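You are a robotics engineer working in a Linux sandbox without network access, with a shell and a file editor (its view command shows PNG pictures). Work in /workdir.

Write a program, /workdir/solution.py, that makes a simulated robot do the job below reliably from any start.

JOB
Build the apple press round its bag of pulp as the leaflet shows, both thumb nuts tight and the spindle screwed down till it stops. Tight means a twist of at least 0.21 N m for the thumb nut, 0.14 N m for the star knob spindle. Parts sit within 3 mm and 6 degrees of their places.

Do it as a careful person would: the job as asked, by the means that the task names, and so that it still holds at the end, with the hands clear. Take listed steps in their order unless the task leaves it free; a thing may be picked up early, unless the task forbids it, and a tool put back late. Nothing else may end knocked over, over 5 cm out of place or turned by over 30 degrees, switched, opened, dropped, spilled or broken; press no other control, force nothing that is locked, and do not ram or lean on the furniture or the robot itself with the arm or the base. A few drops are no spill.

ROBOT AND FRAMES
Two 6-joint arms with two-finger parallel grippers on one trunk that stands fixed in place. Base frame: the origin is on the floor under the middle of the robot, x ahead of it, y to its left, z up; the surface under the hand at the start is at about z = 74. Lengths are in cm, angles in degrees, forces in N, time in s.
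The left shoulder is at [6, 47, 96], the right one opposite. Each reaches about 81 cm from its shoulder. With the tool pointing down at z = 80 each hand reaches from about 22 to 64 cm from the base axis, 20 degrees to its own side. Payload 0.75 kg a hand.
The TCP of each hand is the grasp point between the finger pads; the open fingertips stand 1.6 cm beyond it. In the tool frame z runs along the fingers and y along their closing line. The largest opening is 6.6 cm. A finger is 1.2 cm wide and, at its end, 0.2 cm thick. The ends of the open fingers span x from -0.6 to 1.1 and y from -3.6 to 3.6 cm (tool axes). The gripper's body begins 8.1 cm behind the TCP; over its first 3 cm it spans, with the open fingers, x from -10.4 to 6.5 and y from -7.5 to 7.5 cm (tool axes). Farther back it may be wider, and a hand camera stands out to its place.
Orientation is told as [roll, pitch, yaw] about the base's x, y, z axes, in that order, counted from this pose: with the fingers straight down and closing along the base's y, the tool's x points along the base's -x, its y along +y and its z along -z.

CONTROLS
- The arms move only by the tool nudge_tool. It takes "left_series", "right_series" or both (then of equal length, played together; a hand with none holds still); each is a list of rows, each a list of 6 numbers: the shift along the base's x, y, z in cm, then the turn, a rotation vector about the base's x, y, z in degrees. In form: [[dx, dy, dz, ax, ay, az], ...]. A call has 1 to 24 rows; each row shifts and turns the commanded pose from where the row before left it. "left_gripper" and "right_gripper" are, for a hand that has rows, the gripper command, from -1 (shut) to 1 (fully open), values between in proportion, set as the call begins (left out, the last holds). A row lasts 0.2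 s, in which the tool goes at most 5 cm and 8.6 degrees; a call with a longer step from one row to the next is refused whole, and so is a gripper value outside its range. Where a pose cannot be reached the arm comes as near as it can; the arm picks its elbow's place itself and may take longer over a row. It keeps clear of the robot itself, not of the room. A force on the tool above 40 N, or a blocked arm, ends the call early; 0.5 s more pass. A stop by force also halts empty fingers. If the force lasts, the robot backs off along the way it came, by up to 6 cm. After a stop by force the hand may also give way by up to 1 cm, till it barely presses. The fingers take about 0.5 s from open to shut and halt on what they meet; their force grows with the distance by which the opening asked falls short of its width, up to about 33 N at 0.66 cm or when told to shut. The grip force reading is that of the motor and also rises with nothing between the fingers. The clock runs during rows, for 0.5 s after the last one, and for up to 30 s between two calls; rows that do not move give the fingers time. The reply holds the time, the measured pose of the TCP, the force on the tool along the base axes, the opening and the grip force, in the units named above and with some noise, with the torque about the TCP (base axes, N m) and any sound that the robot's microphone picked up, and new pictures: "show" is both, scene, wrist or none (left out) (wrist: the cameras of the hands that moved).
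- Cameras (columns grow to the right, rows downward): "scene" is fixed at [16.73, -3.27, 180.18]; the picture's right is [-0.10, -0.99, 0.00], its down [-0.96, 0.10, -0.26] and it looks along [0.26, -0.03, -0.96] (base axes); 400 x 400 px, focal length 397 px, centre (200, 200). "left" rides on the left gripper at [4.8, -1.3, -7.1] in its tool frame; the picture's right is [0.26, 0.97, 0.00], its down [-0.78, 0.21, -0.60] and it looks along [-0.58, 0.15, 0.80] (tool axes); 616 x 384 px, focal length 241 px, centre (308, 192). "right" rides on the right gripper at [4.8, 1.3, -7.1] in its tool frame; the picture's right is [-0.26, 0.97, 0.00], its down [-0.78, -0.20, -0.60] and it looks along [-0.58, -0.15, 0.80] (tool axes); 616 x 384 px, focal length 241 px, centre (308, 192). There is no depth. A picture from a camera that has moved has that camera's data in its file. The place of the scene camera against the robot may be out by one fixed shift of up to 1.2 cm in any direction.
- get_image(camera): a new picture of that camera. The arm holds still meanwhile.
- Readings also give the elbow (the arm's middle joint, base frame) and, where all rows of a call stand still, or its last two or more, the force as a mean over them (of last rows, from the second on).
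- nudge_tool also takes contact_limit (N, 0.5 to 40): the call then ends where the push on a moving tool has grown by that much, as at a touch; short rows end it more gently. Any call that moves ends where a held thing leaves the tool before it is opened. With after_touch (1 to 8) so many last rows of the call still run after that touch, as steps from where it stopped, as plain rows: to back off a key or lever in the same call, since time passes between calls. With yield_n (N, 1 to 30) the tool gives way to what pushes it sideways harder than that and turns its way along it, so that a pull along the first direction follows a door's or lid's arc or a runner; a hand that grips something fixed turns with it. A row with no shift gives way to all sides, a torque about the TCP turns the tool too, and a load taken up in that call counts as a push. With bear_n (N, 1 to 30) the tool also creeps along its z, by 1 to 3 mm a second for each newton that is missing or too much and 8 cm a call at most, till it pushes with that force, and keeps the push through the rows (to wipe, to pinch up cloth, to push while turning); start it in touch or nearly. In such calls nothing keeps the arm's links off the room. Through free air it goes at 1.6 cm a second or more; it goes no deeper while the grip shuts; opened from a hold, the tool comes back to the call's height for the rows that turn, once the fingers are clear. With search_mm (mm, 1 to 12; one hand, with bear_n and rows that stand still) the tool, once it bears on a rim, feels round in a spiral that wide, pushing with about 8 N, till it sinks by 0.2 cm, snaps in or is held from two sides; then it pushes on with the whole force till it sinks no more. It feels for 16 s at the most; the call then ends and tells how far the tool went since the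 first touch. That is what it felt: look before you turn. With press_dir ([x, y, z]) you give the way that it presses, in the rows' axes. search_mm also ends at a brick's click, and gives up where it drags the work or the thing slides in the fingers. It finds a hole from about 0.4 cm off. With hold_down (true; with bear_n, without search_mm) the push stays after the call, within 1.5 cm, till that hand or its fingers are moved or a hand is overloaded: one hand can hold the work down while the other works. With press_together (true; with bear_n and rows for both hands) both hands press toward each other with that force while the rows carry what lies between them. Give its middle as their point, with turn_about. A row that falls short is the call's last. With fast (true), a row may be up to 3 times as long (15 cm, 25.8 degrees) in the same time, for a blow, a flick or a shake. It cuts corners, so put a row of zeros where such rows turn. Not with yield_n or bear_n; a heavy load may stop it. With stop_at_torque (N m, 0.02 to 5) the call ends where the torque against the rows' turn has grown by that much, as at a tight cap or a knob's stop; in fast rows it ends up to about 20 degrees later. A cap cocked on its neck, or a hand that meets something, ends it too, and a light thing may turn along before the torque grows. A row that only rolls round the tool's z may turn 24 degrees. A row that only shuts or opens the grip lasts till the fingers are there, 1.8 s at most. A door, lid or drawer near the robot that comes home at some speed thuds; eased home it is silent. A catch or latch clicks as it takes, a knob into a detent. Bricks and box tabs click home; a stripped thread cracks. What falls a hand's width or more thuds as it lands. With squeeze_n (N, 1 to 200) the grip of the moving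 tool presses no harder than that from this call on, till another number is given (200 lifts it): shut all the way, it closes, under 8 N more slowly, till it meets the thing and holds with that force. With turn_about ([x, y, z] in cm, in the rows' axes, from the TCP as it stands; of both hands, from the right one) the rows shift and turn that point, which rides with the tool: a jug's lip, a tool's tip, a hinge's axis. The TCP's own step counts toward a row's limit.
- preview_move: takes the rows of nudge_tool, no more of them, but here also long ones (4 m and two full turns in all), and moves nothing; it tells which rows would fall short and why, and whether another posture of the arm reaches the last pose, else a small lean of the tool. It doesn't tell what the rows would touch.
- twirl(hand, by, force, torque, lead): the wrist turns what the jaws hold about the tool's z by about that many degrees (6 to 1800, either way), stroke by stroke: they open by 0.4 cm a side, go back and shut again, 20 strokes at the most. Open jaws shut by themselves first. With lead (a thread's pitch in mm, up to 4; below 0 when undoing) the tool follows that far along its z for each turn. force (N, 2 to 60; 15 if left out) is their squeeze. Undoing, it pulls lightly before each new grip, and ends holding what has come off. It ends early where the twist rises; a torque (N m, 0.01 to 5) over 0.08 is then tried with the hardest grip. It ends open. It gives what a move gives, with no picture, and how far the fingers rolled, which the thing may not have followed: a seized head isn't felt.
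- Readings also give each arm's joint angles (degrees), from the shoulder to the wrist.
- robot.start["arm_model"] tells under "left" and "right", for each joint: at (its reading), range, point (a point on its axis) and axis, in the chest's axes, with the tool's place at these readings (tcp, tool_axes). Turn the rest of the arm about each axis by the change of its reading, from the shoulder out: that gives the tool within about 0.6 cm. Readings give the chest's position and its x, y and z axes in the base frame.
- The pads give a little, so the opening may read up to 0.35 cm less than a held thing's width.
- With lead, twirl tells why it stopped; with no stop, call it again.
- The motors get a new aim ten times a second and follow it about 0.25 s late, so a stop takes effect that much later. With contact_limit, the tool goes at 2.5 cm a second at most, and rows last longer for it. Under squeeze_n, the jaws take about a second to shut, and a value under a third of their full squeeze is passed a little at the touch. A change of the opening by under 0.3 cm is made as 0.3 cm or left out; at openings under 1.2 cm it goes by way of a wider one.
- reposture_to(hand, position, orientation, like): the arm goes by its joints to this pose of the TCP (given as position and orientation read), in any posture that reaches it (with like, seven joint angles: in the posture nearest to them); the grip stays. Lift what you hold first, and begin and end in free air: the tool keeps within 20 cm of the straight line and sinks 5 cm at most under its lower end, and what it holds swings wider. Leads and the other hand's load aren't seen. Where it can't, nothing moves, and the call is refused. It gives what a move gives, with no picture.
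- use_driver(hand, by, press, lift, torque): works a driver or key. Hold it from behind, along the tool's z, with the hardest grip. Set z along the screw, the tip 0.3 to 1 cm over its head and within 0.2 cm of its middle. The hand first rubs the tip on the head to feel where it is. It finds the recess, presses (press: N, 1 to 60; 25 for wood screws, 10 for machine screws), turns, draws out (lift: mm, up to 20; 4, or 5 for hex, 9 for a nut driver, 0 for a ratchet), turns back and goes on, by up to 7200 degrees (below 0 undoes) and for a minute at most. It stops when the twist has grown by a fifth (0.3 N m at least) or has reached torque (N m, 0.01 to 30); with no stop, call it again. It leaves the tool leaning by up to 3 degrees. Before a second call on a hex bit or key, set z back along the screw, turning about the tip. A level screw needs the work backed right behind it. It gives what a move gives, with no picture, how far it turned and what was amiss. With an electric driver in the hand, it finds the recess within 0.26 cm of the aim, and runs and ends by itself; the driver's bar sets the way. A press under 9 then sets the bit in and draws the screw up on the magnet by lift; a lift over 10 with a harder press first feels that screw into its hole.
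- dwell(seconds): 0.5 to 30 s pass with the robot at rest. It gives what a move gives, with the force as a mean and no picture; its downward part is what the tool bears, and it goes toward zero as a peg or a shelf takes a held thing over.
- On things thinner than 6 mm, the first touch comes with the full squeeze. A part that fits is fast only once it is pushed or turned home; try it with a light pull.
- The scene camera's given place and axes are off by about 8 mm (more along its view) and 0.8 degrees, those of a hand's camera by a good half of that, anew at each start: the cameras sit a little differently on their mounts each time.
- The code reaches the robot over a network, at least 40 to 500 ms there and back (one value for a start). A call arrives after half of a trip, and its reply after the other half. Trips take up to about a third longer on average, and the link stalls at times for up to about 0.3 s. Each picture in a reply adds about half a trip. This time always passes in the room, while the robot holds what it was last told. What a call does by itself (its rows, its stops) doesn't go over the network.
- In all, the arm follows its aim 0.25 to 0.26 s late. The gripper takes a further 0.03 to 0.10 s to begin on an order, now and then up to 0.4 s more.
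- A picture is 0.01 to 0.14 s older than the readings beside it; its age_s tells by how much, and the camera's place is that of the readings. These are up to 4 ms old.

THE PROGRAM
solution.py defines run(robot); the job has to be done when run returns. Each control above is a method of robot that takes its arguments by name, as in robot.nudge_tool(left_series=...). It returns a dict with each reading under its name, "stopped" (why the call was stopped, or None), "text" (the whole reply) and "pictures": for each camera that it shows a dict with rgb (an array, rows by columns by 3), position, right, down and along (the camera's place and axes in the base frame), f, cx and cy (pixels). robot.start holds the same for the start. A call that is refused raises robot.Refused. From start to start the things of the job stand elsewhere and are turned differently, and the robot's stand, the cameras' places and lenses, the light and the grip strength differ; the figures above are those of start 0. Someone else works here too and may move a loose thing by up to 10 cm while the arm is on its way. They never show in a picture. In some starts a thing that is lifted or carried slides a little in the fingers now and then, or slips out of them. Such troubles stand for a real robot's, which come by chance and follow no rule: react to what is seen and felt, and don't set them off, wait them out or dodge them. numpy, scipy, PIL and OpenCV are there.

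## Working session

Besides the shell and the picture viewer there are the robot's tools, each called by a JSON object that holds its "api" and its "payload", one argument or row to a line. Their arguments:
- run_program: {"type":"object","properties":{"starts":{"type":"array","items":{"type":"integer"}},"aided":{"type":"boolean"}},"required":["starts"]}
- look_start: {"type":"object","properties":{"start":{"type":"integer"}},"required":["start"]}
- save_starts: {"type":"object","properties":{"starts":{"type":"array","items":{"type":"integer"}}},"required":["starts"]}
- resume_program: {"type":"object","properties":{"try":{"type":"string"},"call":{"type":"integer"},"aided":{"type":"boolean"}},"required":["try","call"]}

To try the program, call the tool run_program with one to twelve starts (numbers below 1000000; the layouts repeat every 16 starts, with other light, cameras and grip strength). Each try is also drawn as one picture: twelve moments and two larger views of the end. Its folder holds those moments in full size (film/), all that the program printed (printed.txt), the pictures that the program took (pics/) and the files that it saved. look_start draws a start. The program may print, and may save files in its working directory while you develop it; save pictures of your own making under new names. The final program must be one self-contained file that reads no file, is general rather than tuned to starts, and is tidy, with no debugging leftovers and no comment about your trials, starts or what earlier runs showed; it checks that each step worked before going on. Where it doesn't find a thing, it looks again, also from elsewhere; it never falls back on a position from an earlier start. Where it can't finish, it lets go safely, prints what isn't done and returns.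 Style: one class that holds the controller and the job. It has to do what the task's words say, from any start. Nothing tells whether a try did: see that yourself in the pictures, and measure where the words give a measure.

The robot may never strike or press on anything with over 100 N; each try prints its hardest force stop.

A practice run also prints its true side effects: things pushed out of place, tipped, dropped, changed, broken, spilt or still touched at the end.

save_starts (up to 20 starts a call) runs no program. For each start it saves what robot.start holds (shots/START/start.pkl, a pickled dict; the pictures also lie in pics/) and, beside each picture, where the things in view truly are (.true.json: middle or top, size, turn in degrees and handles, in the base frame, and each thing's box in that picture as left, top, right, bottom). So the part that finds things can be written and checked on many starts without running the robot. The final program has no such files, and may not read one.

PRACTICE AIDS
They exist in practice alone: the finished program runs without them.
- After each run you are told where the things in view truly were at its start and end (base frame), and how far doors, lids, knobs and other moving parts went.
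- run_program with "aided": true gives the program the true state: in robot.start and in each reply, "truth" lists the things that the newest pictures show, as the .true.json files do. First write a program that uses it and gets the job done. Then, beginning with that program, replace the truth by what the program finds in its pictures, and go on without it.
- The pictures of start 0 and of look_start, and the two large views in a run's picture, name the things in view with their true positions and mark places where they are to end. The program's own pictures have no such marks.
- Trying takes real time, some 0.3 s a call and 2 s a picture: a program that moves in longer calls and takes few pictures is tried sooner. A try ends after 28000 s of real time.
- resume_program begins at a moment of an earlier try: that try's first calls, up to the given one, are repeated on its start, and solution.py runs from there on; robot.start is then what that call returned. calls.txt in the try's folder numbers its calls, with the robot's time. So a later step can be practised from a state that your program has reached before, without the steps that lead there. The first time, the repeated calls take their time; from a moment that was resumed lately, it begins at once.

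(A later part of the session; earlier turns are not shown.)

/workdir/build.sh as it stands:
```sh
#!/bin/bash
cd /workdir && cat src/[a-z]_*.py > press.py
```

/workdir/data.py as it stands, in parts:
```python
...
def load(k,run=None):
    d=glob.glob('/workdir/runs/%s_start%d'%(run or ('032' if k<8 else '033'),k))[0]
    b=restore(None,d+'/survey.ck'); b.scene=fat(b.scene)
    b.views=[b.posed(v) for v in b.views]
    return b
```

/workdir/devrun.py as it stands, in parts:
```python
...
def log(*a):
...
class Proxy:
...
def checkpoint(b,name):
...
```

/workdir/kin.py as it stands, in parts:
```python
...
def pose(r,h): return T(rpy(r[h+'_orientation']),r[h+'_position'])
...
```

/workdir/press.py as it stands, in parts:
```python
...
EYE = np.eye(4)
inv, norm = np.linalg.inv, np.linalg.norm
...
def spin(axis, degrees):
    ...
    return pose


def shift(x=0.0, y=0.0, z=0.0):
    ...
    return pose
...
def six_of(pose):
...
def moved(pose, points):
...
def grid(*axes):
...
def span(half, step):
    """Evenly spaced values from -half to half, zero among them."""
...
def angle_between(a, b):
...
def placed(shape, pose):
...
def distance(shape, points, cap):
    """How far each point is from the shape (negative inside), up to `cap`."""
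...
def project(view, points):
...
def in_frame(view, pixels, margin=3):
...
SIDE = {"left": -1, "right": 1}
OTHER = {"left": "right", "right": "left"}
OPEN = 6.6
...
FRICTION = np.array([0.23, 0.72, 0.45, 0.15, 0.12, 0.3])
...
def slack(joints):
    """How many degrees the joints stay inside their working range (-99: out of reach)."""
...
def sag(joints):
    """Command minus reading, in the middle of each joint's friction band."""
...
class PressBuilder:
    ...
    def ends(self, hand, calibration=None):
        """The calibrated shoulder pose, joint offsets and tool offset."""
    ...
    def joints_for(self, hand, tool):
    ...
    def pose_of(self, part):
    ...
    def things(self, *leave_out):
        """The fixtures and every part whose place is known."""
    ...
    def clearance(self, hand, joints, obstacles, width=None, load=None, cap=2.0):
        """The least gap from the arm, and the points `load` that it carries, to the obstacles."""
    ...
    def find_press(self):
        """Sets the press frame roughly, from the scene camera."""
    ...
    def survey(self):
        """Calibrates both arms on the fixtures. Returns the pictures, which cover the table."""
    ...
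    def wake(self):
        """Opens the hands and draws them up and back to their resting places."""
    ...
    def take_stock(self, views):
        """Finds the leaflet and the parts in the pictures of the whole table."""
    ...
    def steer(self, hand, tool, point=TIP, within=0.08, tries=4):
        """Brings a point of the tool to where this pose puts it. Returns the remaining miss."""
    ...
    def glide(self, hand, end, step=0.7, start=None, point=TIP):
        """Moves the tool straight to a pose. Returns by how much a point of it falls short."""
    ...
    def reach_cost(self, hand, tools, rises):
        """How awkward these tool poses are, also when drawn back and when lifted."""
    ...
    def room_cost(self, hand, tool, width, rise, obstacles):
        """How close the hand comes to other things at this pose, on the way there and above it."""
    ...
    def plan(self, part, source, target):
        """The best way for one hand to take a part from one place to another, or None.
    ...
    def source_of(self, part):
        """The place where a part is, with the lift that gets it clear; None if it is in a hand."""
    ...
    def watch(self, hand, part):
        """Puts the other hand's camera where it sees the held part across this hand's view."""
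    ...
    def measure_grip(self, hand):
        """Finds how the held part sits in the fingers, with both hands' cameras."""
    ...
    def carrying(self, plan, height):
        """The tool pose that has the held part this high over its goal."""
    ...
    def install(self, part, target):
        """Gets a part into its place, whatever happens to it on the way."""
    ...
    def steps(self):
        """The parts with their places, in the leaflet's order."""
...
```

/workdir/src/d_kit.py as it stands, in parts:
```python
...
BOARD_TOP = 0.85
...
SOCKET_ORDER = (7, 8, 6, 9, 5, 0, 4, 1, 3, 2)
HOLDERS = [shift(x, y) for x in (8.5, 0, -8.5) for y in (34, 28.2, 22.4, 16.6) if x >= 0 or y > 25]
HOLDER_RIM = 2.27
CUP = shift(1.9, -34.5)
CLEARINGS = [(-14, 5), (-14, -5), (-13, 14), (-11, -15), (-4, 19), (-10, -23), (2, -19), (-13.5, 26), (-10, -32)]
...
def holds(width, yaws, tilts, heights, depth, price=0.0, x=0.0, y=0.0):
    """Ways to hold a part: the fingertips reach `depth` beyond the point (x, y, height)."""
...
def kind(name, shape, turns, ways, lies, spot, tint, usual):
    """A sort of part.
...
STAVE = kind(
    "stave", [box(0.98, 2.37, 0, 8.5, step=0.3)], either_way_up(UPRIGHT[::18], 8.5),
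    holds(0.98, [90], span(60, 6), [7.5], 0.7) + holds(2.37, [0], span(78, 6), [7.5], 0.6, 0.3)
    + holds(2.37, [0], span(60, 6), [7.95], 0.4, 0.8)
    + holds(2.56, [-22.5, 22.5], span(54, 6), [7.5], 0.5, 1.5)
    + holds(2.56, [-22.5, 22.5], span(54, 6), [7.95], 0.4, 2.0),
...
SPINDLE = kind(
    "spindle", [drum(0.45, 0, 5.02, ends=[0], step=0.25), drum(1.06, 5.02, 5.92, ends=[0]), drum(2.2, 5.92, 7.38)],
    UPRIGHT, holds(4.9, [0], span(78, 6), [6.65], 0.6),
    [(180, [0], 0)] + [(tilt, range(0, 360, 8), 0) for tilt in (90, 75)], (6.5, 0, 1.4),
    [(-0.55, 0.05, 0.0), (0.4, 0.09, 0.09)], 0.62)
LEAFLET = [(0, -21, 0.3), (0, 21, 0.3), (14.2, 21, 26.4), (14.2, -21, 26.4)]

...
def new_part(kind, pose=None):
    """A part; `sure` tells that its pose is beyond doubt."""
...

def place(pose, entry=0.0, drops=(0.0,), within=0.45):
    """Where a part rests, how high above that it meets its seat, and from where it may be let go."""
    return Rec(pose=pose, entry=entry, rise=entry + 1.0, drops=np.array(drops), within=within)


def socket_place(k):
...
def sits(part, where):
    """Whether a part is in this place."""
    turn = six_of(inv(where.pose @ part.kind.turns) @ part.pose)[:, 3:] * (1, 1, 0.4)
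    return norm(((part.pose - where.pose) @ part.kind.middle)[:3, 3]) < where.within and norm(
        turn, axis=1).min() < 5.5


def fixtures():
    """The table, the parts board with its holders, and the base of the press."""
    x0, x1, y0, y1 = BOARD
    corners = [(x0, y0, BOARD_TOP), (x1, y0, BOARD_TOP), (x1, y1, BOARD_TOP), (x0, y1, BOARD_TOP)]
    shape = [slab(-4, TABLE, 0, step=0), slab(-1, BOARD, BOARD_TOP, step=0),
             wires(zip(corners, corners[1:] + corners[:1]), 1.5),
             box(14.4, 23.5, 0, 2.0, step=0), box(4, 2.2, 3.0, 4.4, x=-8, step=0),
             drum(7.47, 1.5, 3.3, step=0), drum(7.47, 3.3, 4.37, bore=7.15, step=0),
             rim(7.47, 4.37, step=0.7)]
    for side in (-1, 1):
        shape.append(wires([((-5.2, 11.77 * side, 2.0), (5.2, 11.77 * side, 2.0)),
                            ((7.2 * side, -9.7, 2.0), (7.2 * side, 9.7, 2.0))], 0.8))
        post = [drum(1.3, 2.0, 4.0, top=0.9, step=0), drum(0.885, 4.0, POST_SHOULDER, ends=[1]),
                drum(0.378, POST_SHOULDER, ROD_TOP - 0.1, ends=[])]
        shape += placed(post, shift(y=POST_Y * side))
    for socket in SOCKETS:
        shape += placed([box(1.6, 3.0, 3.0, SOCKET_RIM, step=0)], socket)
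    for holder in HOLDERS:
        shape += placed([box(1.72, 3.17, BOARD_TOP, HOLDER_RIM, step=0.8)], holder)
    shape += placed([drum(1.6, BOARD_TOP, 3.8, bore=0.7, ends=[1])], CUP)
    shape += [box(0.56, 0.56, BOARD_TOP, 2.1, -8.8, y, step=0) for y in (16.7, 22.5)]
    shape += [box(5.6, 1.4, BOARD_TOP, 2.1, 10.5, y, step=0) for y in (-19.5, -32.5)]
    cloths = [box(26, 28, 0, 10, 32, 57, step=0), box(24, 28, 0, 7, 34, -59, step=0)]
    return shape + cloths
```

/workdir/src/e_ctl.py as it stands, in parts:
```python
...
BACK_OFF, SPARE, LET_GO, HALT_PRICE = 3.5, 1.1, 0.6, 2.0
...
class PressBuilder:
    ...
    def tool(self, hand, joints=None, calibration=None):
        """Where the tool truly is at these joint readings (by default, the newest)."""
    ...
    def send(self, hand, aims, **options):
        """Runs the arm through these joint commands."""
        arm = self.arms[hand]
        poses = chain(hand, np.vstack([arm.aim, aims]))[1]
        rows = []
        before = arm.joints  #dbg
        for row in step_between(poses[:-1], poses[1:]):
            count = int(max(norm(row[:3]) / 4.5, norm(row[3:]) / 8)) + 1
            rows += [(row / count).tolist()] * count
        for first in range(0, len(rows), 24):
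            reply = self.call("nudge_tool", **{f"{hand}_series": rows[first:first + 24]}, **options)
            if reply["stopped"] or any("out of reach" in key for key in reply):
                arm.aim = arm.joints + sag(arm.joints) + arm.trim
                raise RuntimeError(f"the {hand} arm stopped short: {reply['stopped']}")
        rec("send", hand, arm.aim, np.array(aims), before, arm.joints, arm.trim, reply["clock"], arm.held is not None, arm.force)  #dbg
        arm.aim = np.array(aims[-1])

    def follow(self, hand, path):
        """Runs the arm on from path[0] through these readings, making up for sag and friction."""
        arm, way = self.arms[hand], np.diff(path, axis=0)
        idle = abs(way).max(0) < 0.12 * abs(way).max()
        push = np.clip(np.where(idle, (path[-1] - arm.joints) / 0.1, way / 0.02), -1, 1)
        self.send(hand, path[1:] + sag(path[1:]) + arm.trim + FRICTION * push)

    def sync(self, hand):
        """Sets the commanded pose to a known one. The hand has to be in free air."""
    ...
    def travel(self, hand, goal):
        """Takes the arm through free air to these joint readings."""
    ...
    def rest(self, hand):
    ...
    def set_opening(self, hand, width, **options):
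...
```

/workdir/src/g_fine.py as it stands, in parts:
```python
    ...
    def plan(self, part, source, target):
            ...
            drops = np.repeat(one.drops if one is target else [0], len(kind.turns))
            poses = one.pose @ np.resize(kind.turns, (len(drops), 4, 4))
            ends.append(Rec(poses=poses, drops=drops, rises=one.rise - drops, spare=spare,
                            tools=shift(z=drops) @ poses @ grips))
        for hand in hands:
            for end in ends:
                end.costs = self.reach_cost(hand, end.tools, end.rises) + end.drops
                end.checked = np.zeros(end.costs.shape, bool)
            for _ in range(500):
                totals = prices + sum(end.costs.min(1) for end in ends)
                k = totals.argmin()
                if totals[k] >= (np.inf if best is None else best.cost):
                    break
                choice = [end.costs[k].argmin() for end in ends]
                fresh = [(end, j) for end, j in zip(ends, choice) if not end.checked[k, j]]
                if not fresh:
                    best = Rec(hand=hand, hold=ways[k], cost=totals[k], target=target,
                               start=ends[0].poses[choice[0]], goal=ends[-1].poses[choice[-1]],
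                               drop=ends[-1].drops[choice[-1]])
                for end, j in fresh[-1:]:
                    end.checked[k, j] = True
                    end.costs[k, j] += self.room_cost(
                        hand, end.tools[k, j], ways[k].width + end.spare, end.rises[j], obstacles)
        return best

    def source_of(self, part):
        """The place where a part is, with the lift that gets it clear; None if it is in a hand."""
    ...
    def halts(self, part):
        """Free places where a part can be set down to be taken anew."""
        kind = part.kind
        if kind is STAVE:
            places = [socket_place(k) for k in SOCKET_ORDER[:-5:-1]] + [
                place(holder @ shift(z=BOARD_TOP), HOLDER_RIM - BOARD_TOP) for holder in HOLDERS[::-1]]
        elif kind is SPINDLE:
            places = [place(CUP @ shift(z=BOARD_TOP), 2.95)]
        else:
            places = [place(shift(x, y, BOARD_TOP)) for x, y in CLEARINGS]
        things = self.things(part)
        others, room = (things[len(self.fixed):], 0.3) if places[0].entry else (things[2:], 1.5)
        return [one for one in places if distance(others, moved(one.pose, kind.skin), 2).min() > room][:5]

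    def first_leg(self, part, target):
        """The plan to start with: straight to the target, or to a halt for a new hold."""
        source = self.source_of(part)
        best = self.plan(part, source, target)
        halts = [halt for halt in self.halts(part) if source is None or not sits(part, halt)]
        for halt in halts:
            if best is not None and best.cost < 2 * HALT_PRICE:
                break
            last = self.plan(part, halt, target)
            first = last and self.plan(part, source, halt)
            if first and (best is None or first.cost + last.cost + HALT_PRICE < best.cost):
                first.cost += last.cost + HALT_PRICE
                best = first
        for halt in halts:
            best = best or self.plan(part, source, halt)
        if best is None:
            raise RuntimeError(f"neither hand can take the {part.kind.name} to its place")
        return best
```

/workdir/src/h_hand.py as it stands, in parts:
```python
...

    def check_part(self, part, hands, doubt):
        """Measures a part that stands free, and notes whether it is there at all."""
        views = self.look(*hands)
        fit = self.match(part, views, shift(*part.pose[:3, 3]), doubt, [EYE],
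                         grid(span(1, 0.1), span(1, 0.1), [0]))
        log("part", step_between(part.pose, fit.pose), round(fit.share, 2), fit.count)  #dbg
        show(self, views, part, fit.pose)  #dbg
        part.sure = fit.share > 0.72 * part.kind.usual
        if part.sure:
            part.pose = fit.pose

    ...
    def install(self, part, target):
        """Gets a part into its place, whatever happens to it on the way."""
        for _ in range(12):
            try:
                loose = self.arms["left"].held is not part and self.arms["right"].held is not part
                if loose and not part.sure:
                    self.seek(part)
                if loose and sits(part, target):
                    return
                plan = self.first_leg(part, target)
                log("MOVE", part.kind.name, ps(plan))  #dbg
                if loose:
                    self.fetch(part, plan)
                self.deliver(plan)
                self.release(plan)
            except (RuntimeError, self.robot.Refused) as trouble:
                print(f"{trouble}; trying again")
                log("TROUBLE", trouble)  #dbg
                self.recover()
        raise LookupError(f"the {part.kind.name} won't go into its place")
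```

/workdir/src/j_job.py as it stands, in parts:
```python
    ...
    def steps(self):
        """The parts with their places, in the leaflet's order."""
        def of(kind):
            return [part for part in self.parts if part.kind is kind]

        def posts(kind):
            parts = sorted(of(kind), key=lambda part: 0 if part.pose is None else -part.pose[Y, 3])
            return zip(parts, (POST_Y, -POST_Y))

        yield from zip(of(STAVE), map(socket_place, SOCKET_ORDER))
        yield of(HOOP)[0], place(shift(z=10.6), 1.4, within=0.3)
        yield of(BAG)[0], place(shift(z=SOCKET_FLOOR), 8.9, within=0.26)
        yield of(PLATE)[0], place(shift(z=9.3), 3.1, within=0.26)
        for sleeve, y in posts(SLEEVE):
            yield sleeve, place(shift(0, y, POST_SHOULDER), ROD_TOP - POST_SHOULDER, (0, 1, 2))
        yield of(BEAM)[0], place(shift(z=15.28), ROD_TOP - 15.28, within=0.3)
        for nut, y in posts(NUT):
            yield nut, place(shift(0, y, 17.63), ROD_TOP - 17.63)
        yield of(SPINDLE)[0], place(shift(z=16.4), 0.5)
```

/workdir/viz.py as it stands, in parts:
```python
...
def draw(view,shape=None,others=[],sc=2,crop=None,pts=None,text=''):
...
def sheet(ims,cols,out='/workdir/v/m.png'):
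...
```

```bash
cd /workdir && cat data.py viz.py sv.py; ls runs | tail -22; ls shots; ls v | head -50
```

```text
from devrun import *
import glob
def load(k,run=None):
    d=glob.glob('/workdir/runs/%s_start%d'%(run or ('032' if k<8 else '033'),k))[0]
    b=restore(None,d+'/survey.ck'); b.scene=fat(b.scene)
    b.views=[b.posed(v) for v in b.views]
    return b
import numpy as np, cv2, pickle
from PIL import Image
from press import *
np.set_printoptions(precision=2,suppress=True,linewidth=190)
def draw(view,shape=None,others=[],sc=2,crop=None,pts=None,text=''):
    im=cv2.resize(view.rgb.clip(0,255).astype(np.uint8),None,fx=sc,fy=sc,interpolation=cv2.INTER_CUBIC)
    def dot(p,col):
        if np.all(np.abs(p)<3000): cv2.circle(im,(int(((p[0]+.5)*sc-.5)*16),int(((p[1]+.5)*sc-.5)*16)),16,col,-1,cv2.LINE_AA,4)
    if shape:
        e=seen_edges(view,shape,others)
        if len(e):
            uv,n=edge_normals(view,e); o,c=nearest_edge(view,uv,n,1)
            for p,a,b in zip(uv,o,c): dot(p,(0,255,0) if b>0 and abs(a)<.9 else (0,80,255))
    if pts is not None:
        for p in project(view,np.array(pts,float)): dot(p,(255,0,255))
    if crop is not None:
        c=project(view,np.array(crop[0],float)[None])[0]*sc; r=int(crop[1])
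        im=cv2.warpAffine(im,np.float32([[1,0,r-int(c[0])],[0,1,r-int(c[1])]]),(2*r,2*r))
    if view.rgb.shape[1]>400: im=im[::-1,::-1]
    im=np.ascontiguousarray(im)
    if text: cv2.putText(im,text,(3,14),0,.5,(255,255,0),1,cv2.LINE_AA)
    return im
def sheet(ims,cols,out='/workdir/v/m.png'):
    w=max(i.shape[1] for i in ims);h=max(i.shape[0] for i in ims)
    M=np.zeros((h*((len(ims)+cols-1)//cols),w*cols,3),np.uint8)
    for k,i in enumerate(ims): M[k//cols*h:k//cols*h+i.shape[0],k%cols*w:k%cols*w+i.shape[1]]=i
    Image.fromarray(M).save(out)
OFF={**{k:(0,0) for k in(0,3,7,8,15)},1:(0,10),6:(0,10),**{k:(5,0) for k in(2,5,12,13)},**{k:(5,5) for k in(4,10,11,14)},9:(-5,-5)}
def origin(start): o=OFF[start%16]; return shift(48+o[0],-8+o[1],74)
"""sv.py RUN n1 n2 ... : shows stored fits"""
from devrun import *
import glob
d=glob.glob('/workdir/runs/%s*'%sys.argv[1])[0]; ims=[]; raw='-r' in sys.argv; wide='-w' in sys.argv
for n in [a for a in sys.argv[2:] if a[0]!='-']:
    D=pickle.load(open(d+'/s/%03d.pkl'%int(n),'rb')); K=getattr(press,D['kind'].upper()); S=placed(K.shape,D['pose']); P=moved(D['pose'],K.skin); c=(P.max(0)+P.min(0))/2; r=norm(P-c,axis=1).max()*1.25+.8
    for v in D['views']:
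        v=fat(v)
        if wide: ims.append(draw(v,None if raw else S+fixtures(),D['others'],sc=1.4,text=n+v.hand))
        else: ims.append(draw(v,None if raw else S,fixtures()+D['others'],sc=min(8,200/(r*241/norm(v.pose[:3,3]-c))),crop=(c,200),text=n+v.hand))
sheet(ims,min(len(ims),2 if wide else 4))
026_start0
027_start0
028_start0
029_start0
030_start0
031_start0
032_start0
032_start1
032_start2
032_start3
032_start4
032_start5
032_start6
032_start7
033_start10
033_start11
033_start12
033_start13
033_start14
033_start15
033_start8
033_start9
0
1
10
11
12
13
14
15
2
3
4
5
6
7
8
9
all_left.png
all_right.png
all_scene.png
found0.pkl
found1.pkl
found10.pkl
found11.pkl
found12.pkl
found13.pkl
found14.pkl
found15.pkl
found2.pkl
found3.pkl
found4.pkl
found5.pkl
found6.pkl
found7.pkl
found8.pkl
found9.pkl
m.png
m1.png
m2.png
o1.txt
o2.txt
```

```bash
cd /workdir && cat > t17.py <<'E'
from data import *
for k in range(16):
    F,leaf=pickle.load(open('v/found%d.pkl'%k,'rb'))
    print(k,' '.join('%s(%.0f,%.0f,%.0f)'%(n[:3],*(p@getattr(press,n.upper()).middle)[:2,3],angle_between(p[:3,2],np.array([0,0,1.]))) if p is not None else n+':None' for n,p in F[10:]), 'leaf',leaf.pose[:2,3].round())
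E
python t17.py
```

```text
0 bea(11,-26,0) pla(3,-19,1) bag(-7,-36,0) hoo(-16,-22,0) spi(1,-38,89) sle(-20,6,90) sle(-17,20,1) nut(12,32,3) nut(-16,43,4) leaf [20.  5.]
1 bea(11,-26,0) pla(3,-19,1) bag(-11,-36,0) hoo(-9,-22,0) spi(4,-37,90) sle(-14,18,1) sle(4,17,1) nut(-18,23,3) nut(-15,32,2) leaf [21.  4.]
2 bea(11,-26,1) pla(3,-19,0) bag(-9,-34,0) hoo(-9,-22,1) spi(-7,-44,91) sle(-4,20,1) sle(14,32,2) nut(-16,22,3) nut(6,48,2) leaf [19.  5.]
3 bea(11,-26,0) pla(3,-19,1) bag(-11,-44,1) hoo(-9,-22,0) spi(4,-43,74) sle(14,12,1) sle(-15,8,0) nut(-18,12,3) nut(-15,32,1) leaf [22.  6.]
4 bea(11,-26,0) pla(3,-19,1) bag(-11,-36,0) hoo(-14,-23,1) spi(6,-43,92) sle(-20,8,88) sle(-17,36,1) nut(-13,22,1) nut(-15,32,1) leaf [23. -6.]
5 bea(11,-26,1) pla(3,-19,1) bag(-10,-44,1) hoo(-11,-26,0) spi(5,-38,90) sle(17,29,90) sle(-13,13,0) nut(-16,38,2) nut(-4,16,5) leaf [20. -1.]
6 bea(11,-26,0) pla(3,-19,0) bag(-7,-38,1) hoo(-9,-22,1) spi(4,-30,90) sle(-16,42,90) sle(-7,23,0) nut(-15,32,1) nut(-19,16,13) leaf [17.  6.]
7 bea(11,-26,0) pla(3,-19,1) bag(-10,-36,1) hoo(-9,-22,0) spi(1,-42,74) sle(-19,-10,1) sle(-14,4,0) nut(-17,18,1) nut(-15,38,3) leaf [22.  4.]
8 bea(11,-26,0) pla(3,-19,1) bag(-14,-45,1) hoo(-9,-22,0) spi(-16,-34,91) sle(17,30,91) sle(-17,19,0) nut(-15,8,2) nut(-16,42,5) leaf [22.  8.]
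9 bea(11,-26,1) pla(3,-19,1) bag(-9,-34,0) hoo(-10,-22,0) spi(-6,-45,90) sle(5,16,2) sle(14,36,2) nut(-16,32,2) nut(-15,9,2) leaf [21.  2.]
10 bea(11,-26,1) pla(3,-19,1) bag(-8,-41,10) hoo(-9,-22,0) spi(5,-37,91) sle(-20,15,90) sle(-15,19,0) nut(-15,9,1) nut(-15,32,0) leaf [ 22. -10.]
11 bea(11,-26,0) pla(3,-19,0) bag(-13,-38,1) hoo(-9,-22,0) spi(12,-46,90) sle(-5,22,1) sle(11,30,2) nut(-15,27,1) nut(15,24,48) leaf [20. -8.]
12 bea(11,-26,0) pla(3,-19,1) bag(-6,-43,2) hoo(-10,-22,0) spi(5,-31,91) sle(-21,6,92) sle(-18,-3,0) nut(-16,37,3) nut(-8,19,3) leaf [22. 11.]
13 bea(11,-26,0) pla(3,-19,1) bag(-10,-44,1) hoo(-12,-25,1) spi(1,-42,89) sle(-17,-1,0) sle(-17,5,0) nut(-14,15,2) nut(-15,32,3) leaf [17. -9.]
14 bea(11,-26,0) pla(3,-19,0) bag(1,-47,1) hoo(-14,-24,1) spi(-14,-36,89) sle(-17,31,1) sle(3,18,0) nut(-15,37,2) nut(-14,6,0) leaf [21. -9.]
15 bea(11,-26,1) pla(3,-19,1) bag(-6,-45,0) hoo(-15,-26,1) spi(2,-31,92) sle(-13,-10,1) sle(5,22,1) nut(14,40,49) nut(-15,40,20) leaf [20.  5.]
```

```bash
cd /workdir && cat > t18.py <<'E'
from data import *
press.log=lambda *a: None
def setup(k,upto):
    b=load(k); F,leaf=pickle.load(open('v/found%d.pkl'%k,'rb')); b.fixed.append(leaf)
    b.parts=[new_part(STAVE,h@shift(z=.85)) for h in HOLDERS]+[new_part(getattr(press,n.upper()),p if p is not None else shift(2.55,-19,.85)) for n,p in F[10:]]
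    for part,target in b.steps():
        if part.kind is upto: return b,part,target
        part.pose=target.pose
if __name__=='__main__':
  for k,K in (2,HOOP),(5,HOOP),(12,HOOP),(6,SPINDLE):
    b,part,target=setup(k,K); src=b.source_of(part); ob=b.things(part)
    print(k,K.name,'rise',src.rise)
    for hand in SIDE:
      for nm,one,sp in ('src',src,SPARE),('tgt',target,LET_GO):
        row=[]
        for h in K.holds:
            tools=one.pose@K.turns@h.pose; c=b.reach_cost(hand,tools,np.full(len(tools),one.rise))
            c2=[c[j]+b.room_cost(hand,tools[j],h.width+sp,one.rise,ob) for j in np.flatnonzero(np.isfinite(c))]
            row.append('%d/%d'%(np.isfinite(c2).sum(),len(c2)))
        print('  ',hand,nm,' '.join(row))
E
export OMP_NUM_THREADS=1 OPENBLAS_NUM_THREADS=1; python t18.py
```

```text
2 hoop rise 1.0
   left src 0/0 0/0 0/0 0/0 0/0 0/0 0/0 0/0 0/0 0/0 0/0 0/0 0/0 0/0 0/0 0/0 0/0 0/0 0/0 0/0 0/0 0/0 0/0 0/0 0/0 0/0
   left tgt 1/3 0/0 0/0 0/0 0/0 0/0 0/0 0/0 0/0 0/0 0/0 0/0 0/2 0/3 0/0 0/0 0/0 0/0 0/0 0/0 0/0 0/0 0/0 0/0 0/0 1/2
   right src 11/34 12/33 17/32 20/35 26/34 27/34 27/33 28/32 25/32 23/32 16/28 13/28 12/30 12/34 13/32 14/32 18/35 22/34 22/33 27/33 26/33 25/33 23/32 18/27 16/27 13/28
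   right tgt 6/13 6/12 8/13 8/12 7/11 7/10 8/11 10/12 9/13 10/13 11/14 11/14 9/15 6/13 8/12 9/13 10/12 9/10 10/11 8/11 8/12 7/13 7/13 6/14 6/14 7/15
5 hoop rise 1.0
   left src 0/0 0/0 0/0 0/0 0/0 0/0 0/0 0/0 0/0 0/0 0/0 0/0 0/0 0/0 0/0 0/0 0/0 0/0 0/0 0/0 0/0 0/0 0/0 0/0 0/0 0/0
   left tgt 1/2 0/0 0/0 0/0 0/0 0/0 0/0 0/0 0/0 0/0 0/0 0/0 0/2 0/3 0/0 0/0 0/0 0/0 0/0 0/0 0/0 0/0 0/0 0/0 0/0 1/2
   right src 17/34 20/32 27/31 34/34 34/34 33/33 33/33 33/33 32/32 31/31 26/26 27/27 29/29 20/35 22/32 27/31 34/34 34/34 33/33 33/33 33/33 32/32 29/29 26/26 27/27 28/28
   right tgt 6/13 6/12 8/13 8/12 8/12 7/11 8/12 10/13 9/13 11/14 11/15 11/15 9/15 6/13 8/13 9/13 10/12 10/11 10/11 9/12 9/13 7/13 7/13 7/15 7/15 7/15
12 hoop rise 1.0
   left src 0/0 0/0 0/0 0/0 0/0 0/0 0/0 0/0 0/0 0/0 0/0 0/0 0/0 0/0 0/0 0/0 0/0 0/0 0/0 0/0 0/0 0/0 0/0 0/0 0/0 0/0
   left tgt 1/3 0/0 0/0 0/0 0/0 0/0 0/0 0/0 0/0 0/0 0/0 0/0 0/2 0/3 0/0 0/0 0/0 0/0 0/0 0/0 0/0 0/0 0/0 0/0 0/0 2/3
   right src 16/34 19/32 25/32 28/34 29/34 31/34 32/33 32/32 31/32 30/32 25/28 23/28 21/30 18/35 22/32 25/32 30/35 29/34 31/33 33/33 32/33 31/32 30/32 24/27 24/27 22/29
   right tgt 6/13 6/12 7/12 7/11 7/11 7/10 8/11 9/11 9/13 10/13 11/14 11/14 9/15 6/13 8/12 9/13 10/12 10/10 10/11 8/11 7/11 7/12 7/13 6/14 6/14 6/14
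6 spindle rise 1.9
   left src 0/0 0/0 0/0 0/0 0/0 0/0 0/0 0/0 0/0 0/0 0/0 0/0 0/0 0/0 0/0 0/0 0/0 0/0 0/0 0/0 0/0 0/0 0/0 0/0 0/0 0/0 0/0
   left tgt 9/14 14/14 13/13 13/13 13/13 13/13 13/13 12/12 9/9 7/7 4/4 0/0 0/0 0/0 0/0 0/0 6/6 10/10 12/12 13/13 14/14 14/14 13/13 13/13 13/13 10/14 9/13
   right src 0/13 0/13 0/11 0/9 0/9 0/9 0/7 0/6 0/3 0/1 0/0 0/0 0/0 0/0 0/0 0/0 0/0 0/0 0/0 0/0 0/6 0/8 0/9 0/9 0/10 0/10 0/11
   right tgt 7/12 12/12 10/10 10/10 12/12 12/12 10/10 10/10 6/6 2/2 0/0 0/0 0/0 0/0 0/0 0/0 0/0 3/3 7/7 9/9 11/11 11/11 13/13 10/10 10/10 8/12 8/12
```

{"api": "look_start", "payload": {
  "start": 6
}}

```text
clock: 0.0
left_position: [37.21, 39.73, 100.45]
left_orientation: [0.3, 1.0, 0.1]
left_contact_force: [0.6, -0.4, 0.4]
left_ft_torque: [0.0, 0.03, 0.01]
left_grip_width: 6.6
left_gripper_force: 0.0
left_joint angles: [13.2, -5.5, 0.0, 107.1, 0.0, 79.6, 13.1]
left_elbow: [8.99, 46.3, 126.41]
right_position: [28.64, 1.36, 100.26]
right_orientation: [-1.2, 0.6, 0.6]
right_contact_force: [-0.3, 1.6, 1.4]
right_ft_torque: [-0.05, 0.02, -0.03]
right_grip_width: 6.6
right_gripper_force: 0.1
right_joint angles: [64.9, 41.9, 0.0, 36.9, 0.1, 102.7, 64.3]
right_elbow: [16.41, -24.89, 114.39]
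chest position: [0.01, -0.01, 96.01]
chest axes: [[1.0, 0.0004, 0.0], [-0.0004, 1.0, 0.0], [0.0, 0.0, 1.0]]
pictures: runs/034_start6/pics/000_scene.png, runs/034_start6/pics/000_right.png, runs/034_start6/pics/000_left.png
```

View /workdir/runs/034_start6/pics/000_scene.png

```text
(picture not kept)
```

```bash
cd /workdir && cat > t19.py <<'E'
from t18 import *
b,part,target=setup(6,SPINDLE)
print(part.pose)
c=(part.pose@SPINDLE.middle)[:3,3]
vs=sorted(b.views,key=lambda v: norm(v.pose[:3,3]-c)+100*(not in_frame(v,project(v,c[None]),40)[0]))[:4]
sheet([draw(v,placed(SPINDLE.shape,part.pose),[],sc=4,crop=(c,200)) for v in vs],4)
ob=b.things(part)
for h in SPINDLE.holds[:6]:
  tools=part.pose@SPINDLE.turns@h.pose; cc=b.reach_cost('right',tools,np.full(36,1.9))
  print([ (int(j),round(float(b.clearance('right',b.joints_for('right',tools[j]),ob,5.6)[0]),2)) for j in np.flatnonzero(np.isfinite(cc))])
E
export OMP_NUM_THREADS=1 OPENBLAS_NUM_THREADS=1; python t19.py
```

```text
[[ -0.     0.29  -0.96   7.51]
 [  0.01  -0.96  -0.29 -28.58]
 [ -1.    -0.01   0.     3.13]
 [  0.     0.     0.     1.  ]]
[(12, -0.69), (13, -0.5), (14, -0.45), (15, -0.45), (16, -0.45), (17, -0.45), (18, -0.45), (19, -0.45), (20, -0.42), (21, 0.07), (22, -0.2), (23, -0.48), (24, -0.87)]
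[(12, -0.71), (13, -0.52), (14, -0.45), (15, -0.45), (16, -0.44), (17, -0.45), (18, -0.45), (19, -0.44), (20, -0.45), (21, 0.04), (22, -0.22), (23, -0.5), (24, -1.14)]
[(13, -0.54), (14, -0.45), (15, -0.45), (16, -0.44), (17, -0.45), (18, -0.45), (19, -0.44), (20, -0.44), (21, 0.02), (22, -0.24), (23, -0.52)]
[(13, -0.55), (14, -0.45), (15, -0.45), (16, -0.45), (19, -0.45), (20, -0.44), (21, 0.01), (22, -0.25), (23, -0.53)]
[(13, -0.55), (14, -0.45), (15, -0.45), (16, -0.45), (19, -0.45), (20, -0.44), (21, 0.0), (22, -0.26), (23, -0.7)]
[(13, -0.76), (14, -0.44), (15, -0.44), (16, -0.45), (19, -0.45), (20, -0.44), (21, 0.0), (22, -0.26), (23, -1.23)]
```

View /workdir/v/m.png

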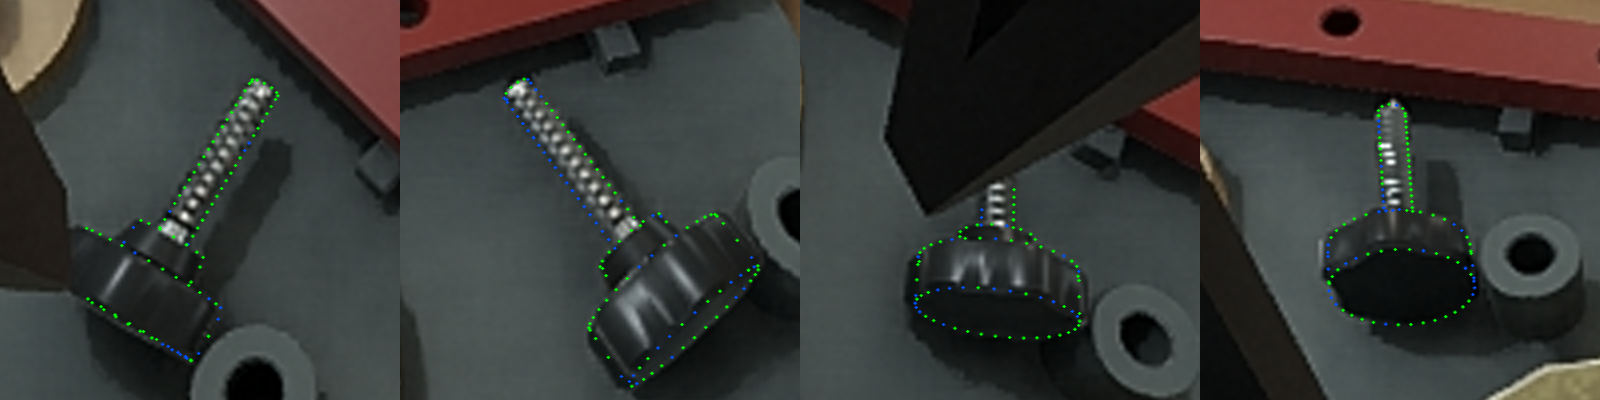

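```bash
cd /workdir && python - <<'E'
import re
p='src/g_fine.py'; s=open(p).read()
old=s[s.index("            for _ in range(500):\n"):s.index("        return best\n\n    def source_of")]
new='''            for impatience in np.arange(0, 3, 0.003):
                costs = [end.costs + impatience * ~end.checked for end in ends]
                totals = prices + sum(cost.min(1) for cost in costs)
                k = totals.argmin()
                if totals[k] >= (np.inf if best is None else best.cost):
                    break
                choice = [cost[k].argmin() for cost in costs]
                fresh = [(end, j) for end, j in zip(ends, choice) if not end.checked[k, j]]
                if not fresh:
                    best = Rec(hand=hand, hold=ways[k], cost=totals[k], target=target,
                               start=ends[0].poses[choice[0]], goal=ends[-1].poses[choice[-1]],
                               drop=ends[-1].drops[choice[-1]])
                for end, j in fresh[-1:]:
                    end.checked[k, j] = True
                    end.costs[k, j] += self.room_cost(
                        hand, end.tools[k, j], ways[k].width + end.spare, end.rises[j], obstacles)
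'''
s=s.replace(old,new)
old=s[s.index("        kind = part.kind\n        if kind is STAVE:"):s.index("    def first_leg")]
new='''        kind, things = part.kind, self.things(part)
        lying = shift(3, 0, 2.4) @ spin(Y, -90) if kind is SPINDLE else EYE
        places = [place(shift(x, y, BOARD_TOP) @ lying) for x, y in CLEARINGS]
        if kind is SPINDLE:
            places.insert(0, place(CUP @ shift(z=BOARD_TOP), 2.95))
        if kind is STAVE:
            places = [socket_place(k) for k in SOCKET_ORDER[:-5:-1]] + [
                place(holder @ shift(z=BOARD_TOP), HOLDER_RIM - BOARD_TOP) for holder in HOLDERS[::-1]]

        def free(one):
            others, room = (things[len(self.fixed):], 0.3) if one.entry else (things[2:], 1.5)
            return distance(others, moved(one.pose, kind.skin), 2).min() > room

        return list(islice(filter(free, places), 5))

'''
s=s.replace(old,new)
open(p,'w').write(s)
p='src/d_kit.py'; s=open(p).read()
s=s.replace("UPRIGHT, holds(4.9, [0], span(78, 6), [6.65], 0.6),","UPRIGHT, holds(4.9, [0], span(78, 6), [6.65], 0.6) + holds(0.9, [0], (-110, -90, 90, 110), [3.6], 0.5),")
open(p,'w').write(s)
E
./build.sh; export OMP_NUM_THREADS=1 OPENBLAS_NUM_THREADS=1; (python t16.py 0 1 2 3 4 5 6 7 > v/o1.txt &  python t16.py 8 9 10 11 12 13 14 15 > v/o2.txt; wait); cat v/o1.txt v/o2.txt; ls runs/031_start0 runs/030_start0; cat runs/031_start0/solution.py 2>/dev/null
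```

```text
0 hoo r0:1 | bag r12:1 | pla r12:1 | sle l24:1 | sle r72:6 | bea r18:1 | nut l30:3 | nut l12:5>r6:1 | spi r48:3 6
1 hoo r24:3 | bag r36:3 | pla r30:2 | sle l6:1 | sle l42:3 | bea r42:3 | nut l6:1 | nut l42:4 | spi r48:2 1
2 hoo r12:2 | bag r24:2 | pla r24:1 | sle l36:2 | sle l18:4>r18:1 | bea r36:4 | nut l36:3 | nut r36:3 | spi r48:4 1
3 hoo r0:2 | bag r12:1 | pla r12:1 | sle l42:3 | sle r12:1 | bea r18:1 | nut l30:2 | nut r12:1 | spi r54:3 1
4 hoo r24:3 | bag r30:3 | pla r30:2 | sle l30:2 | sle r66:6 | bea r36:5 | nut l30:2 | nut l6:5>r18:1 | spi r48:2 5
5 hoo r0:2 | bag r24:1 | pla r24:1 | sle l42:5 | sle r24:1 | bea r30:4 | nut l36:3 | nut r42:4 | spi r48:4 4
6 hoo r18:3 | bag r30:3 | pla r30:2 | sle l66:6 | sle l42:3 | bea r30:5 | nut l6:1 | nut l42:3 | spi r89:5 6
7 hoo r0:2 | bag r18:1 | pla r12:1 | sle l30:1 | sle r0:1 | bea r18:2 | nut l30:2 | nut r24:2 | spi r48:3 1
8 hoo r0:1 | bag r12:1 | pla r12:1 | sle l54:4 | sle r24:1 | bea r18:1 | nut l24:2 | nut r6:1 | spi r48:2 2
9 hoo r0:1 | bag r0:1 | pla r0:0 | sle l30:1 | sle l24:4>r6:0 | bea r0:1 | nut l30:2 | nut r0:1 | spi r72:5 5
10 hoo r24:3 | bag r30:3 | pla r30:2 | sle l30:2 | sle l78:10 | bea r36:6 | nut l24:2 | nut r24:2 | spi r42:2 4
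11 hoo r24:3 | bag r30:3 | pla r30:2 | sle l30:1 | sle l12:4>r18:1 | bea r36:7 | nut l24:2 | nut l78:8 | spi r54:3 2
12 hoo r12:2 | bag r24:2 | pla r24:1 | sle r66:5 | sle r12:1 | bea r30:5 | nut l36:2 | nut r42:3 | spi r54:3 4
13 hoo r12:2 | bag r24:2 | pla r24:1 | sle l36:2 | sle r12:1 | bea r30:4 | nut l36:3 | nut r24:2 | spi r78:5 1
14 hoo r24:3 | bag r30:2 | pla r30:2 | sle l30:2 | sle l30:4>r18:1 | bea r36:6 | nut l30:2 | nut r18:1 | spi r42:2 2
15 hoo r0:1 | bag r18:1 | pla r12:1 | sle l24:1 | sle r0:1 | bea r24:2 | nut l24:2 | nut l72:7 | spi r48:3 3
runs/030_start0:
calls.txt
film
film.png
log.txt
near.ck
pics
printed.txt
rec.pkl
s
solution.py

runs/031_start0:
calls.txt
film
film.png
log.txt
pics
printed.txt
rec.pkl
s
solution.py
tight.ck
import sys; sys.path.insert(0,'/workdir')
from exp1 import *
@guard
def run(robot):
    b=restore(robot,'/workdir/runs/030_start0/near.ck')
    NUT.holds=holds(2.95,[0],[30],[1.15],.5)
    p=b.parts[16]; h='left'; arm=b.arms[h]
    R=arcs(b,h,p,p.pose,NUT.holds); A=R.A; ax=np.array([0,POST_Y,19.]); z=16.95
    def tools(A,z): return shift(0,POST_Y,z)@spin(Z,A)@R.hold.pose
    def path(A,z): return b.joints_for(h,tools(A,z))
    def state(): return '%.2f'%arm.width,six_of(b.tool(h)@inv(R.hold.pose)),arm.force,'%.3f'%twist(b,h,ax),arm.torque
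    for k in range(5):
        b.sync(h); log('steer',b.steer(h,tools(A[0],z),within=.12))
        b.check_part(p,['right',h],(.1,.1,.2,2,2,.1)); z=p.pose[2,3]; log('NUT',k,z)
        b.set_opening(h,0,squeeze_n=15); top=0; log('shut',*state())
        for i in range(0,len(A)-1,2):
            b.follow(h,path(A[i:i+3],z)); log(A[i:i+3][-1],*state()); top=max(top,twist(b,h,ax))
            if top>.6: break
        b.set_opening(h,4.3)
        if top>.3: break
        b.follow(h,path(A[::-1],z))
    b.glide(h,b.tool(h)@shift(z=-3.5)); b.check_part(p,['right',h],(.1,.1,.2,2,2,.1)); log(p.pose[2,3])
    checkpoint(b,'tight')
```

```bash
cd /workdir && cat > src/i_screw.py <<'E'

    # -- screwing

    def arc(self, part, target):
        """The hand, hold and tool turns that give the longest clockwise stroke."""
        turns, things, best = spin(Z, np.arange(270, -270, -6.0)), self.things(part), None
        ends = shift(*target.pose[:2, 3], np.array([[part.pose[Z, 3]], [target.thread.seat]]))
        for hand in SIDE:
            for hold in part.kind.holds:
                if hold.width < 2 or not 15 < np.degrees(np.arcsin(hold.pose[X, Z])) < 62:
                    continue
                joints = self.joints_for(hand, ends @ turns @ hold.pose)
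                backed = self.joints_for(hand, ends @ turns @ hold.pose @ shift(z=-BACK_OFF))
                good = ((slack(joints) > 3) & (joints[..., 2] > 42)).all(0)
                if good.any():
                    good[good] = self.clearance(hand, joints[1, good], things, min(hold.width + 1.4, OPEN),
                                                cap=0.5) > 0.15
                good[1:] &= abs(np.diff(joints[0], axis=0)).max(1) < 25
                doors, first = (slack(backed) > 0).all(0), 0
                for last in range(len(turns)):
                    first = max(first, last - 21) if good[last] else last + 1
                    worth = 6 * (last - first) - 20 * hold.price
                    if doors[first:last + 1].any() and (best is None or worth > best.worth):
                        inner = first + np.flatnonzero(doors[first:last + 1])
                        best = Rec(hand=hand, hold=hold, turns=turns[first:last + 1], worth=worth,
                                   door=inner[len(inner) // 2] - first)
        if best is None or len(best.turns) < 6:
            raise RuntimeError(f"neither hand can turn the {part.kind.name}")
        return best

    def stroke(self, hand, part, thread, tools):
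        """Grips a part and turns it through these tool poses. Tells whether its twist ended that."""
        arm = self.arms[hand]
        self.sync(hand)
        miss = self.steer(hand, tools[0], within=0.12)
        self.set_opening(hand, 0, squeeze_n=thread.squeeze)
        width = arm.width  #dbg
        start, t0 = self.tool(hand), self.twist(hand, part)
        stopped = self.follow(hand, self.joints_for(hand, tools), stop_at_torque=thread.twist)
        turned = -six_of(self.tool(hand) @ inv(start))[5]
        log("stroke", miss, "w %.2f %.2f" % (width, arm.width), "turned %.0f" % turned, "tw %.2f %.2f" % (t0, self.twist(hand, part)), arm.force, (self.tool(hand) @ inv(tools[-1]) @ part.pose - part.pose)[:3, 3], stopped)  #dbg
        return turned, stopped

    def twist(self, hand, part):
        """The torque that the hand feels about a part's upright axis."""
        arm = self.arms[hand]
        return (arm.torque + np.cross((self.tool(hand) - part.pose)[:3, 3], arm.force) / 100)[Z]

    def screw(self, part, target):
        """Screws a part down that stands on its thread, stroke by stroke, till it is tight."""
        thread, arc = target.thread, self.arc(part, target)
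        hand, width, firm = arc.hand, min(arc.hold.width + 1.4, OPEN), 0
        log("ARC", hand, len(arc.turns) * 6 - 6, arc.door, angle_between(arc.hold.pose[:3, 2], -EYE[2, :3]))  #dbg

        def tools():
            return shift(*target.pose[:2, 3], part.pose[Z, 3]) @ arc.turns @ arc.hold.pose

        def swing(last):
            now = abs(six_of(tools() @ inv(self.tool(hand)))[:, 5]).argmin()
            if now != last:
                self.follow(hand, self.joints_for(hand, tools()[np.linspace(now, last, abs(last - now) + 1, dtype=int)]))

        self.travel(OTHER[hand], self.rest(OTHER[hand]))
        self.set_opening(hand, width)
        self.travel(hand, self.joints_for(hand, tools()[arc.door] @ shift(z=-BACK_OFF)))
        self.steer(hand, tools()[arc.door] @ shift(z=-2.5), within=0.12)
        self.glide(hand, tools()[arc.door])
        for count in range(90):
            if count % 3 == 0 or firm:
                self.check_part(part, [hand], (0.03, 0.03, 0.2, 0.5, 0.5, 0.1), (0, 0, 0.6))
                log("Z", count, part.pose[:3, 3])  #dbg
                if not (part.sure and sits(part, target)):
                    raise RuntimeError(f"the {part.kind.name} isn't on its thread")
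            if firm > 1:
                break
            swing(0)
            turned, stopped = self.stroke(hand, part, thread, tools())
            self.set_opening(hand, width, squeeze_n=200)
            part.pose = shift(z=-min(thread.pitch * turned / 360, max(part.pose[Z, 3] - thread.seat, 0))) @ part.pose
            firm = firm + 1 if stopped and part.pose[Z, 3] < thread.seat + 0.3 else 0
        self.sync(hand)
        swing(arc.door)
        self.glide(hand, tools()[arc.door] @ shift(z=-BACK_OFF))
        if firm < 2:
            raise LookupError(f"the {part.kind.name} doesn't get tight")
E
python - <<'E'
p='src/e_ctl.py'; s=open(p).read()
s=s.replace('''                arm.aim = arm.joints + sag(arm.joints) + arm.trim
                raise RuntimeError(''','''                arm.aim = arm.joints + sag(arm.joints) + arm.trim
                if options and "torque" in str(reply["stopped"]):
                    return reply["stopped"]
                raise RuntimeError(''')
s=s.replace("def follow(self, hand, path):","def follow(self, hand, path, **options):")
s=s.replace("        self.send(hand, path[1:] + sag(path[1:]) + arm.trim + FRICTION * push)","        return self.send(hand, path[1:] + sag(path[1:]) + arm.trim + FRICTION * push, **options)")
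open(p,'w').write(s)
p='src/h_hand.py'; s=open(p).read()
s=s.replace("def check_part(self, part, hands, doubt):","def check_part(self, part, hands, doubt, reach=(1, 1, 0)):")
s=s.replace("grid(span(1, 0.1), span(1, 0.1), [0]))","grid(*[span(half, 0.1) for half in reach]))")
s=s.replace('''                if loose and sits(part, target):
                    return
''','''                if loose and sits(part, target):
                    return self.screw(part, target) if target.thread else None
''')
open(p,'w').write(s)
p='src/d_kit.py'; s=open(p).read()
s=s.replace("def place(pose, entry=0.0, drops=(0.0,), within=0.45):","def place(pose, entry=0.0, drops=(0.0,), within=0.45, thread=None):")
s=s.replace("drops=np.array(drops), within=within)","drops=np.array(drops), within=within, thread=thread)")
old=s[s.index('    return norm(((part.pose - where.pose) @ part.kind.middle)'):s.index('def fixtures')]
s=s.replace(old,'''    miss = ((part.pose - where.pose) @ part.kind.middle)[:3, 3]
    if where.thread:
        miss[Z] -= np.clip(miss[Z], where.thread.seat - where.pose[Z, 3], 0)
    return norm(miss) < where.within and norm(turn, axis=1).min() < 5.5


''')
s=s.replace("LEAFLET = [","NUT_THREAD = Rec(seat=16.87, pitch=0.125, squeeze=25, twist=0.3)\nSPINDLE_THREAD = Rec(seat=13.2, pitch=0.4, squeeze=10, twist=0.22)\nLEAFLET = [")
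open(p,'w').write(s)
p='src/j_job.py'; s=open(p).read()
s=s.replace("ROD_TOP - 17.63)","ROD_TOP - 17.63, thread=NUT_THREAD)").replace("place(shift(z=16.4), 0.5)","place(shift(z=16.2), 0.66, thread=SPINDLE_THREAD)")
open(p,'w').write(s)
E
./build.sh; cat > t20.py <<'E'
from t18 import *
for k in 0,1,2,4,9:
    b=load(k); F,leaf=pickle.load(open('v/found%d.pkl'%k,'rb')); b.fixed.append(leaf)
    b.parts=[new_part(STAVE,h@shift(z=.85)) for h in HOLDERS]+[new_part(getattr(press,n.upper()),p if p is not None else shift(2.55,-19,.85)) for n,p in F[10:]]
    out=[];t=time.time()
    for part,target in b.steps():
        part.pose=target.pose
        if target.thread:
            a=b.arc(part,target); out.append('%s %s %d door %d tilt %.0f'%(part.kind.name,a.hand,len(a.turns)*6-6,a.door,angle_between(a.hold.pose[:3,2],-EYE[2,:3])))
    print(k,out,round(time.time()-t,1))
E
export OMP_NUM_THREADS=1 OPENBLAS_NUM_THREADS=1; python t20.py
```

```text
0 ['nut left 120 door 10 tilt 36', 'nut right 126 door 11 tilt 18', 'spindle right 126 door 11 tilt 18'] 0.3
1 ['nut left 126 door 11 tilt 18', 'nut right 126 door 11 tilt 18', 'spindle left 120 door 10 tilt 42'] 0.2
2 ['nut left 102 door 9 tilt 48', 'nut right 126 door 11 tilt 18', 'spindle right 126 door 11 tilt 48'] 0.2
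4 ['nut left 120 door 10 tilt 48', 'nut right 126 door 11 tilt 18', 'spindle right 102 door 9 tilt 48'] 0.1
9 ['nut right 126 door 11 tilt 18', 'nut right 126 door 11 tilt 18', 'spindle right 126 door 11 tilt 18'] 0.3
```

```bash
cd /workdir && cat > solution.py <<'E'
import sys; sys.path.insert(0,'/workdir')
from devrun import *
class B(PressBuilder):
    def deliver(self,plan):
        if not (plan.target.thread is SPINDLE_THREAD): return PressBuilder.deliver(self,plan)
        hand,arm=plan.hand,self.arms[plan.hand]; foot=arm.grip[:3,3]
        self.travel(hand, self.joints_for(hand, self.carrying(plan, plan.target.rise)))
        self.watch(hand, arm.held)
        self.steer(hand, self.carrying(plan, 1.4), arm.grip[:3, 3], 0.2); self.measure_grip(hand)
        self.steer(hand, self.carrying(plan, 1.1), arm.grip[:3, 3]); h=1.1
        checkpoint(self,'sp_above')
        for nxt in (0.2,-0.2,-0.6,-1.0,-1.4):
            short=self.glide(hand,self.carrying(plan,nxt),.3,self.carrying(plan,h),arm.grip[:3,3]); h=nxt
            self.measure_grip(hand); P=self.pose_of(arm.held); log('SPZ',16.2+nxt,short,P[:3,3],P[:3,2],arm.force)
            if P[2,3]>16.2+nxt+.35: break
        plan.goal=plan.goal.copy(); plan.goal[2,3]=P[2,3]; plan.target.pose=shift(z=P[2,3])
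@guard
def run(robot):
    b=B(Proxy(robot)); t=time.time()
    b.wake(); b.find_press(); b.take_stock(b.survey()); checkpoint(b,'stock')
    for k,(part,target) in enumerate(b.steps()):
        log('STEP',k,part.kind.name,round(time.time()-t))
        b.install(part,target)
        if k>=9: checkpoint(b,'step%d'%k)
    for h in SIDE: b.travel(h,b.rest(h))
    checkpoint(b,'done')
E
python -c "import solution"
```

```text
(no output)
```

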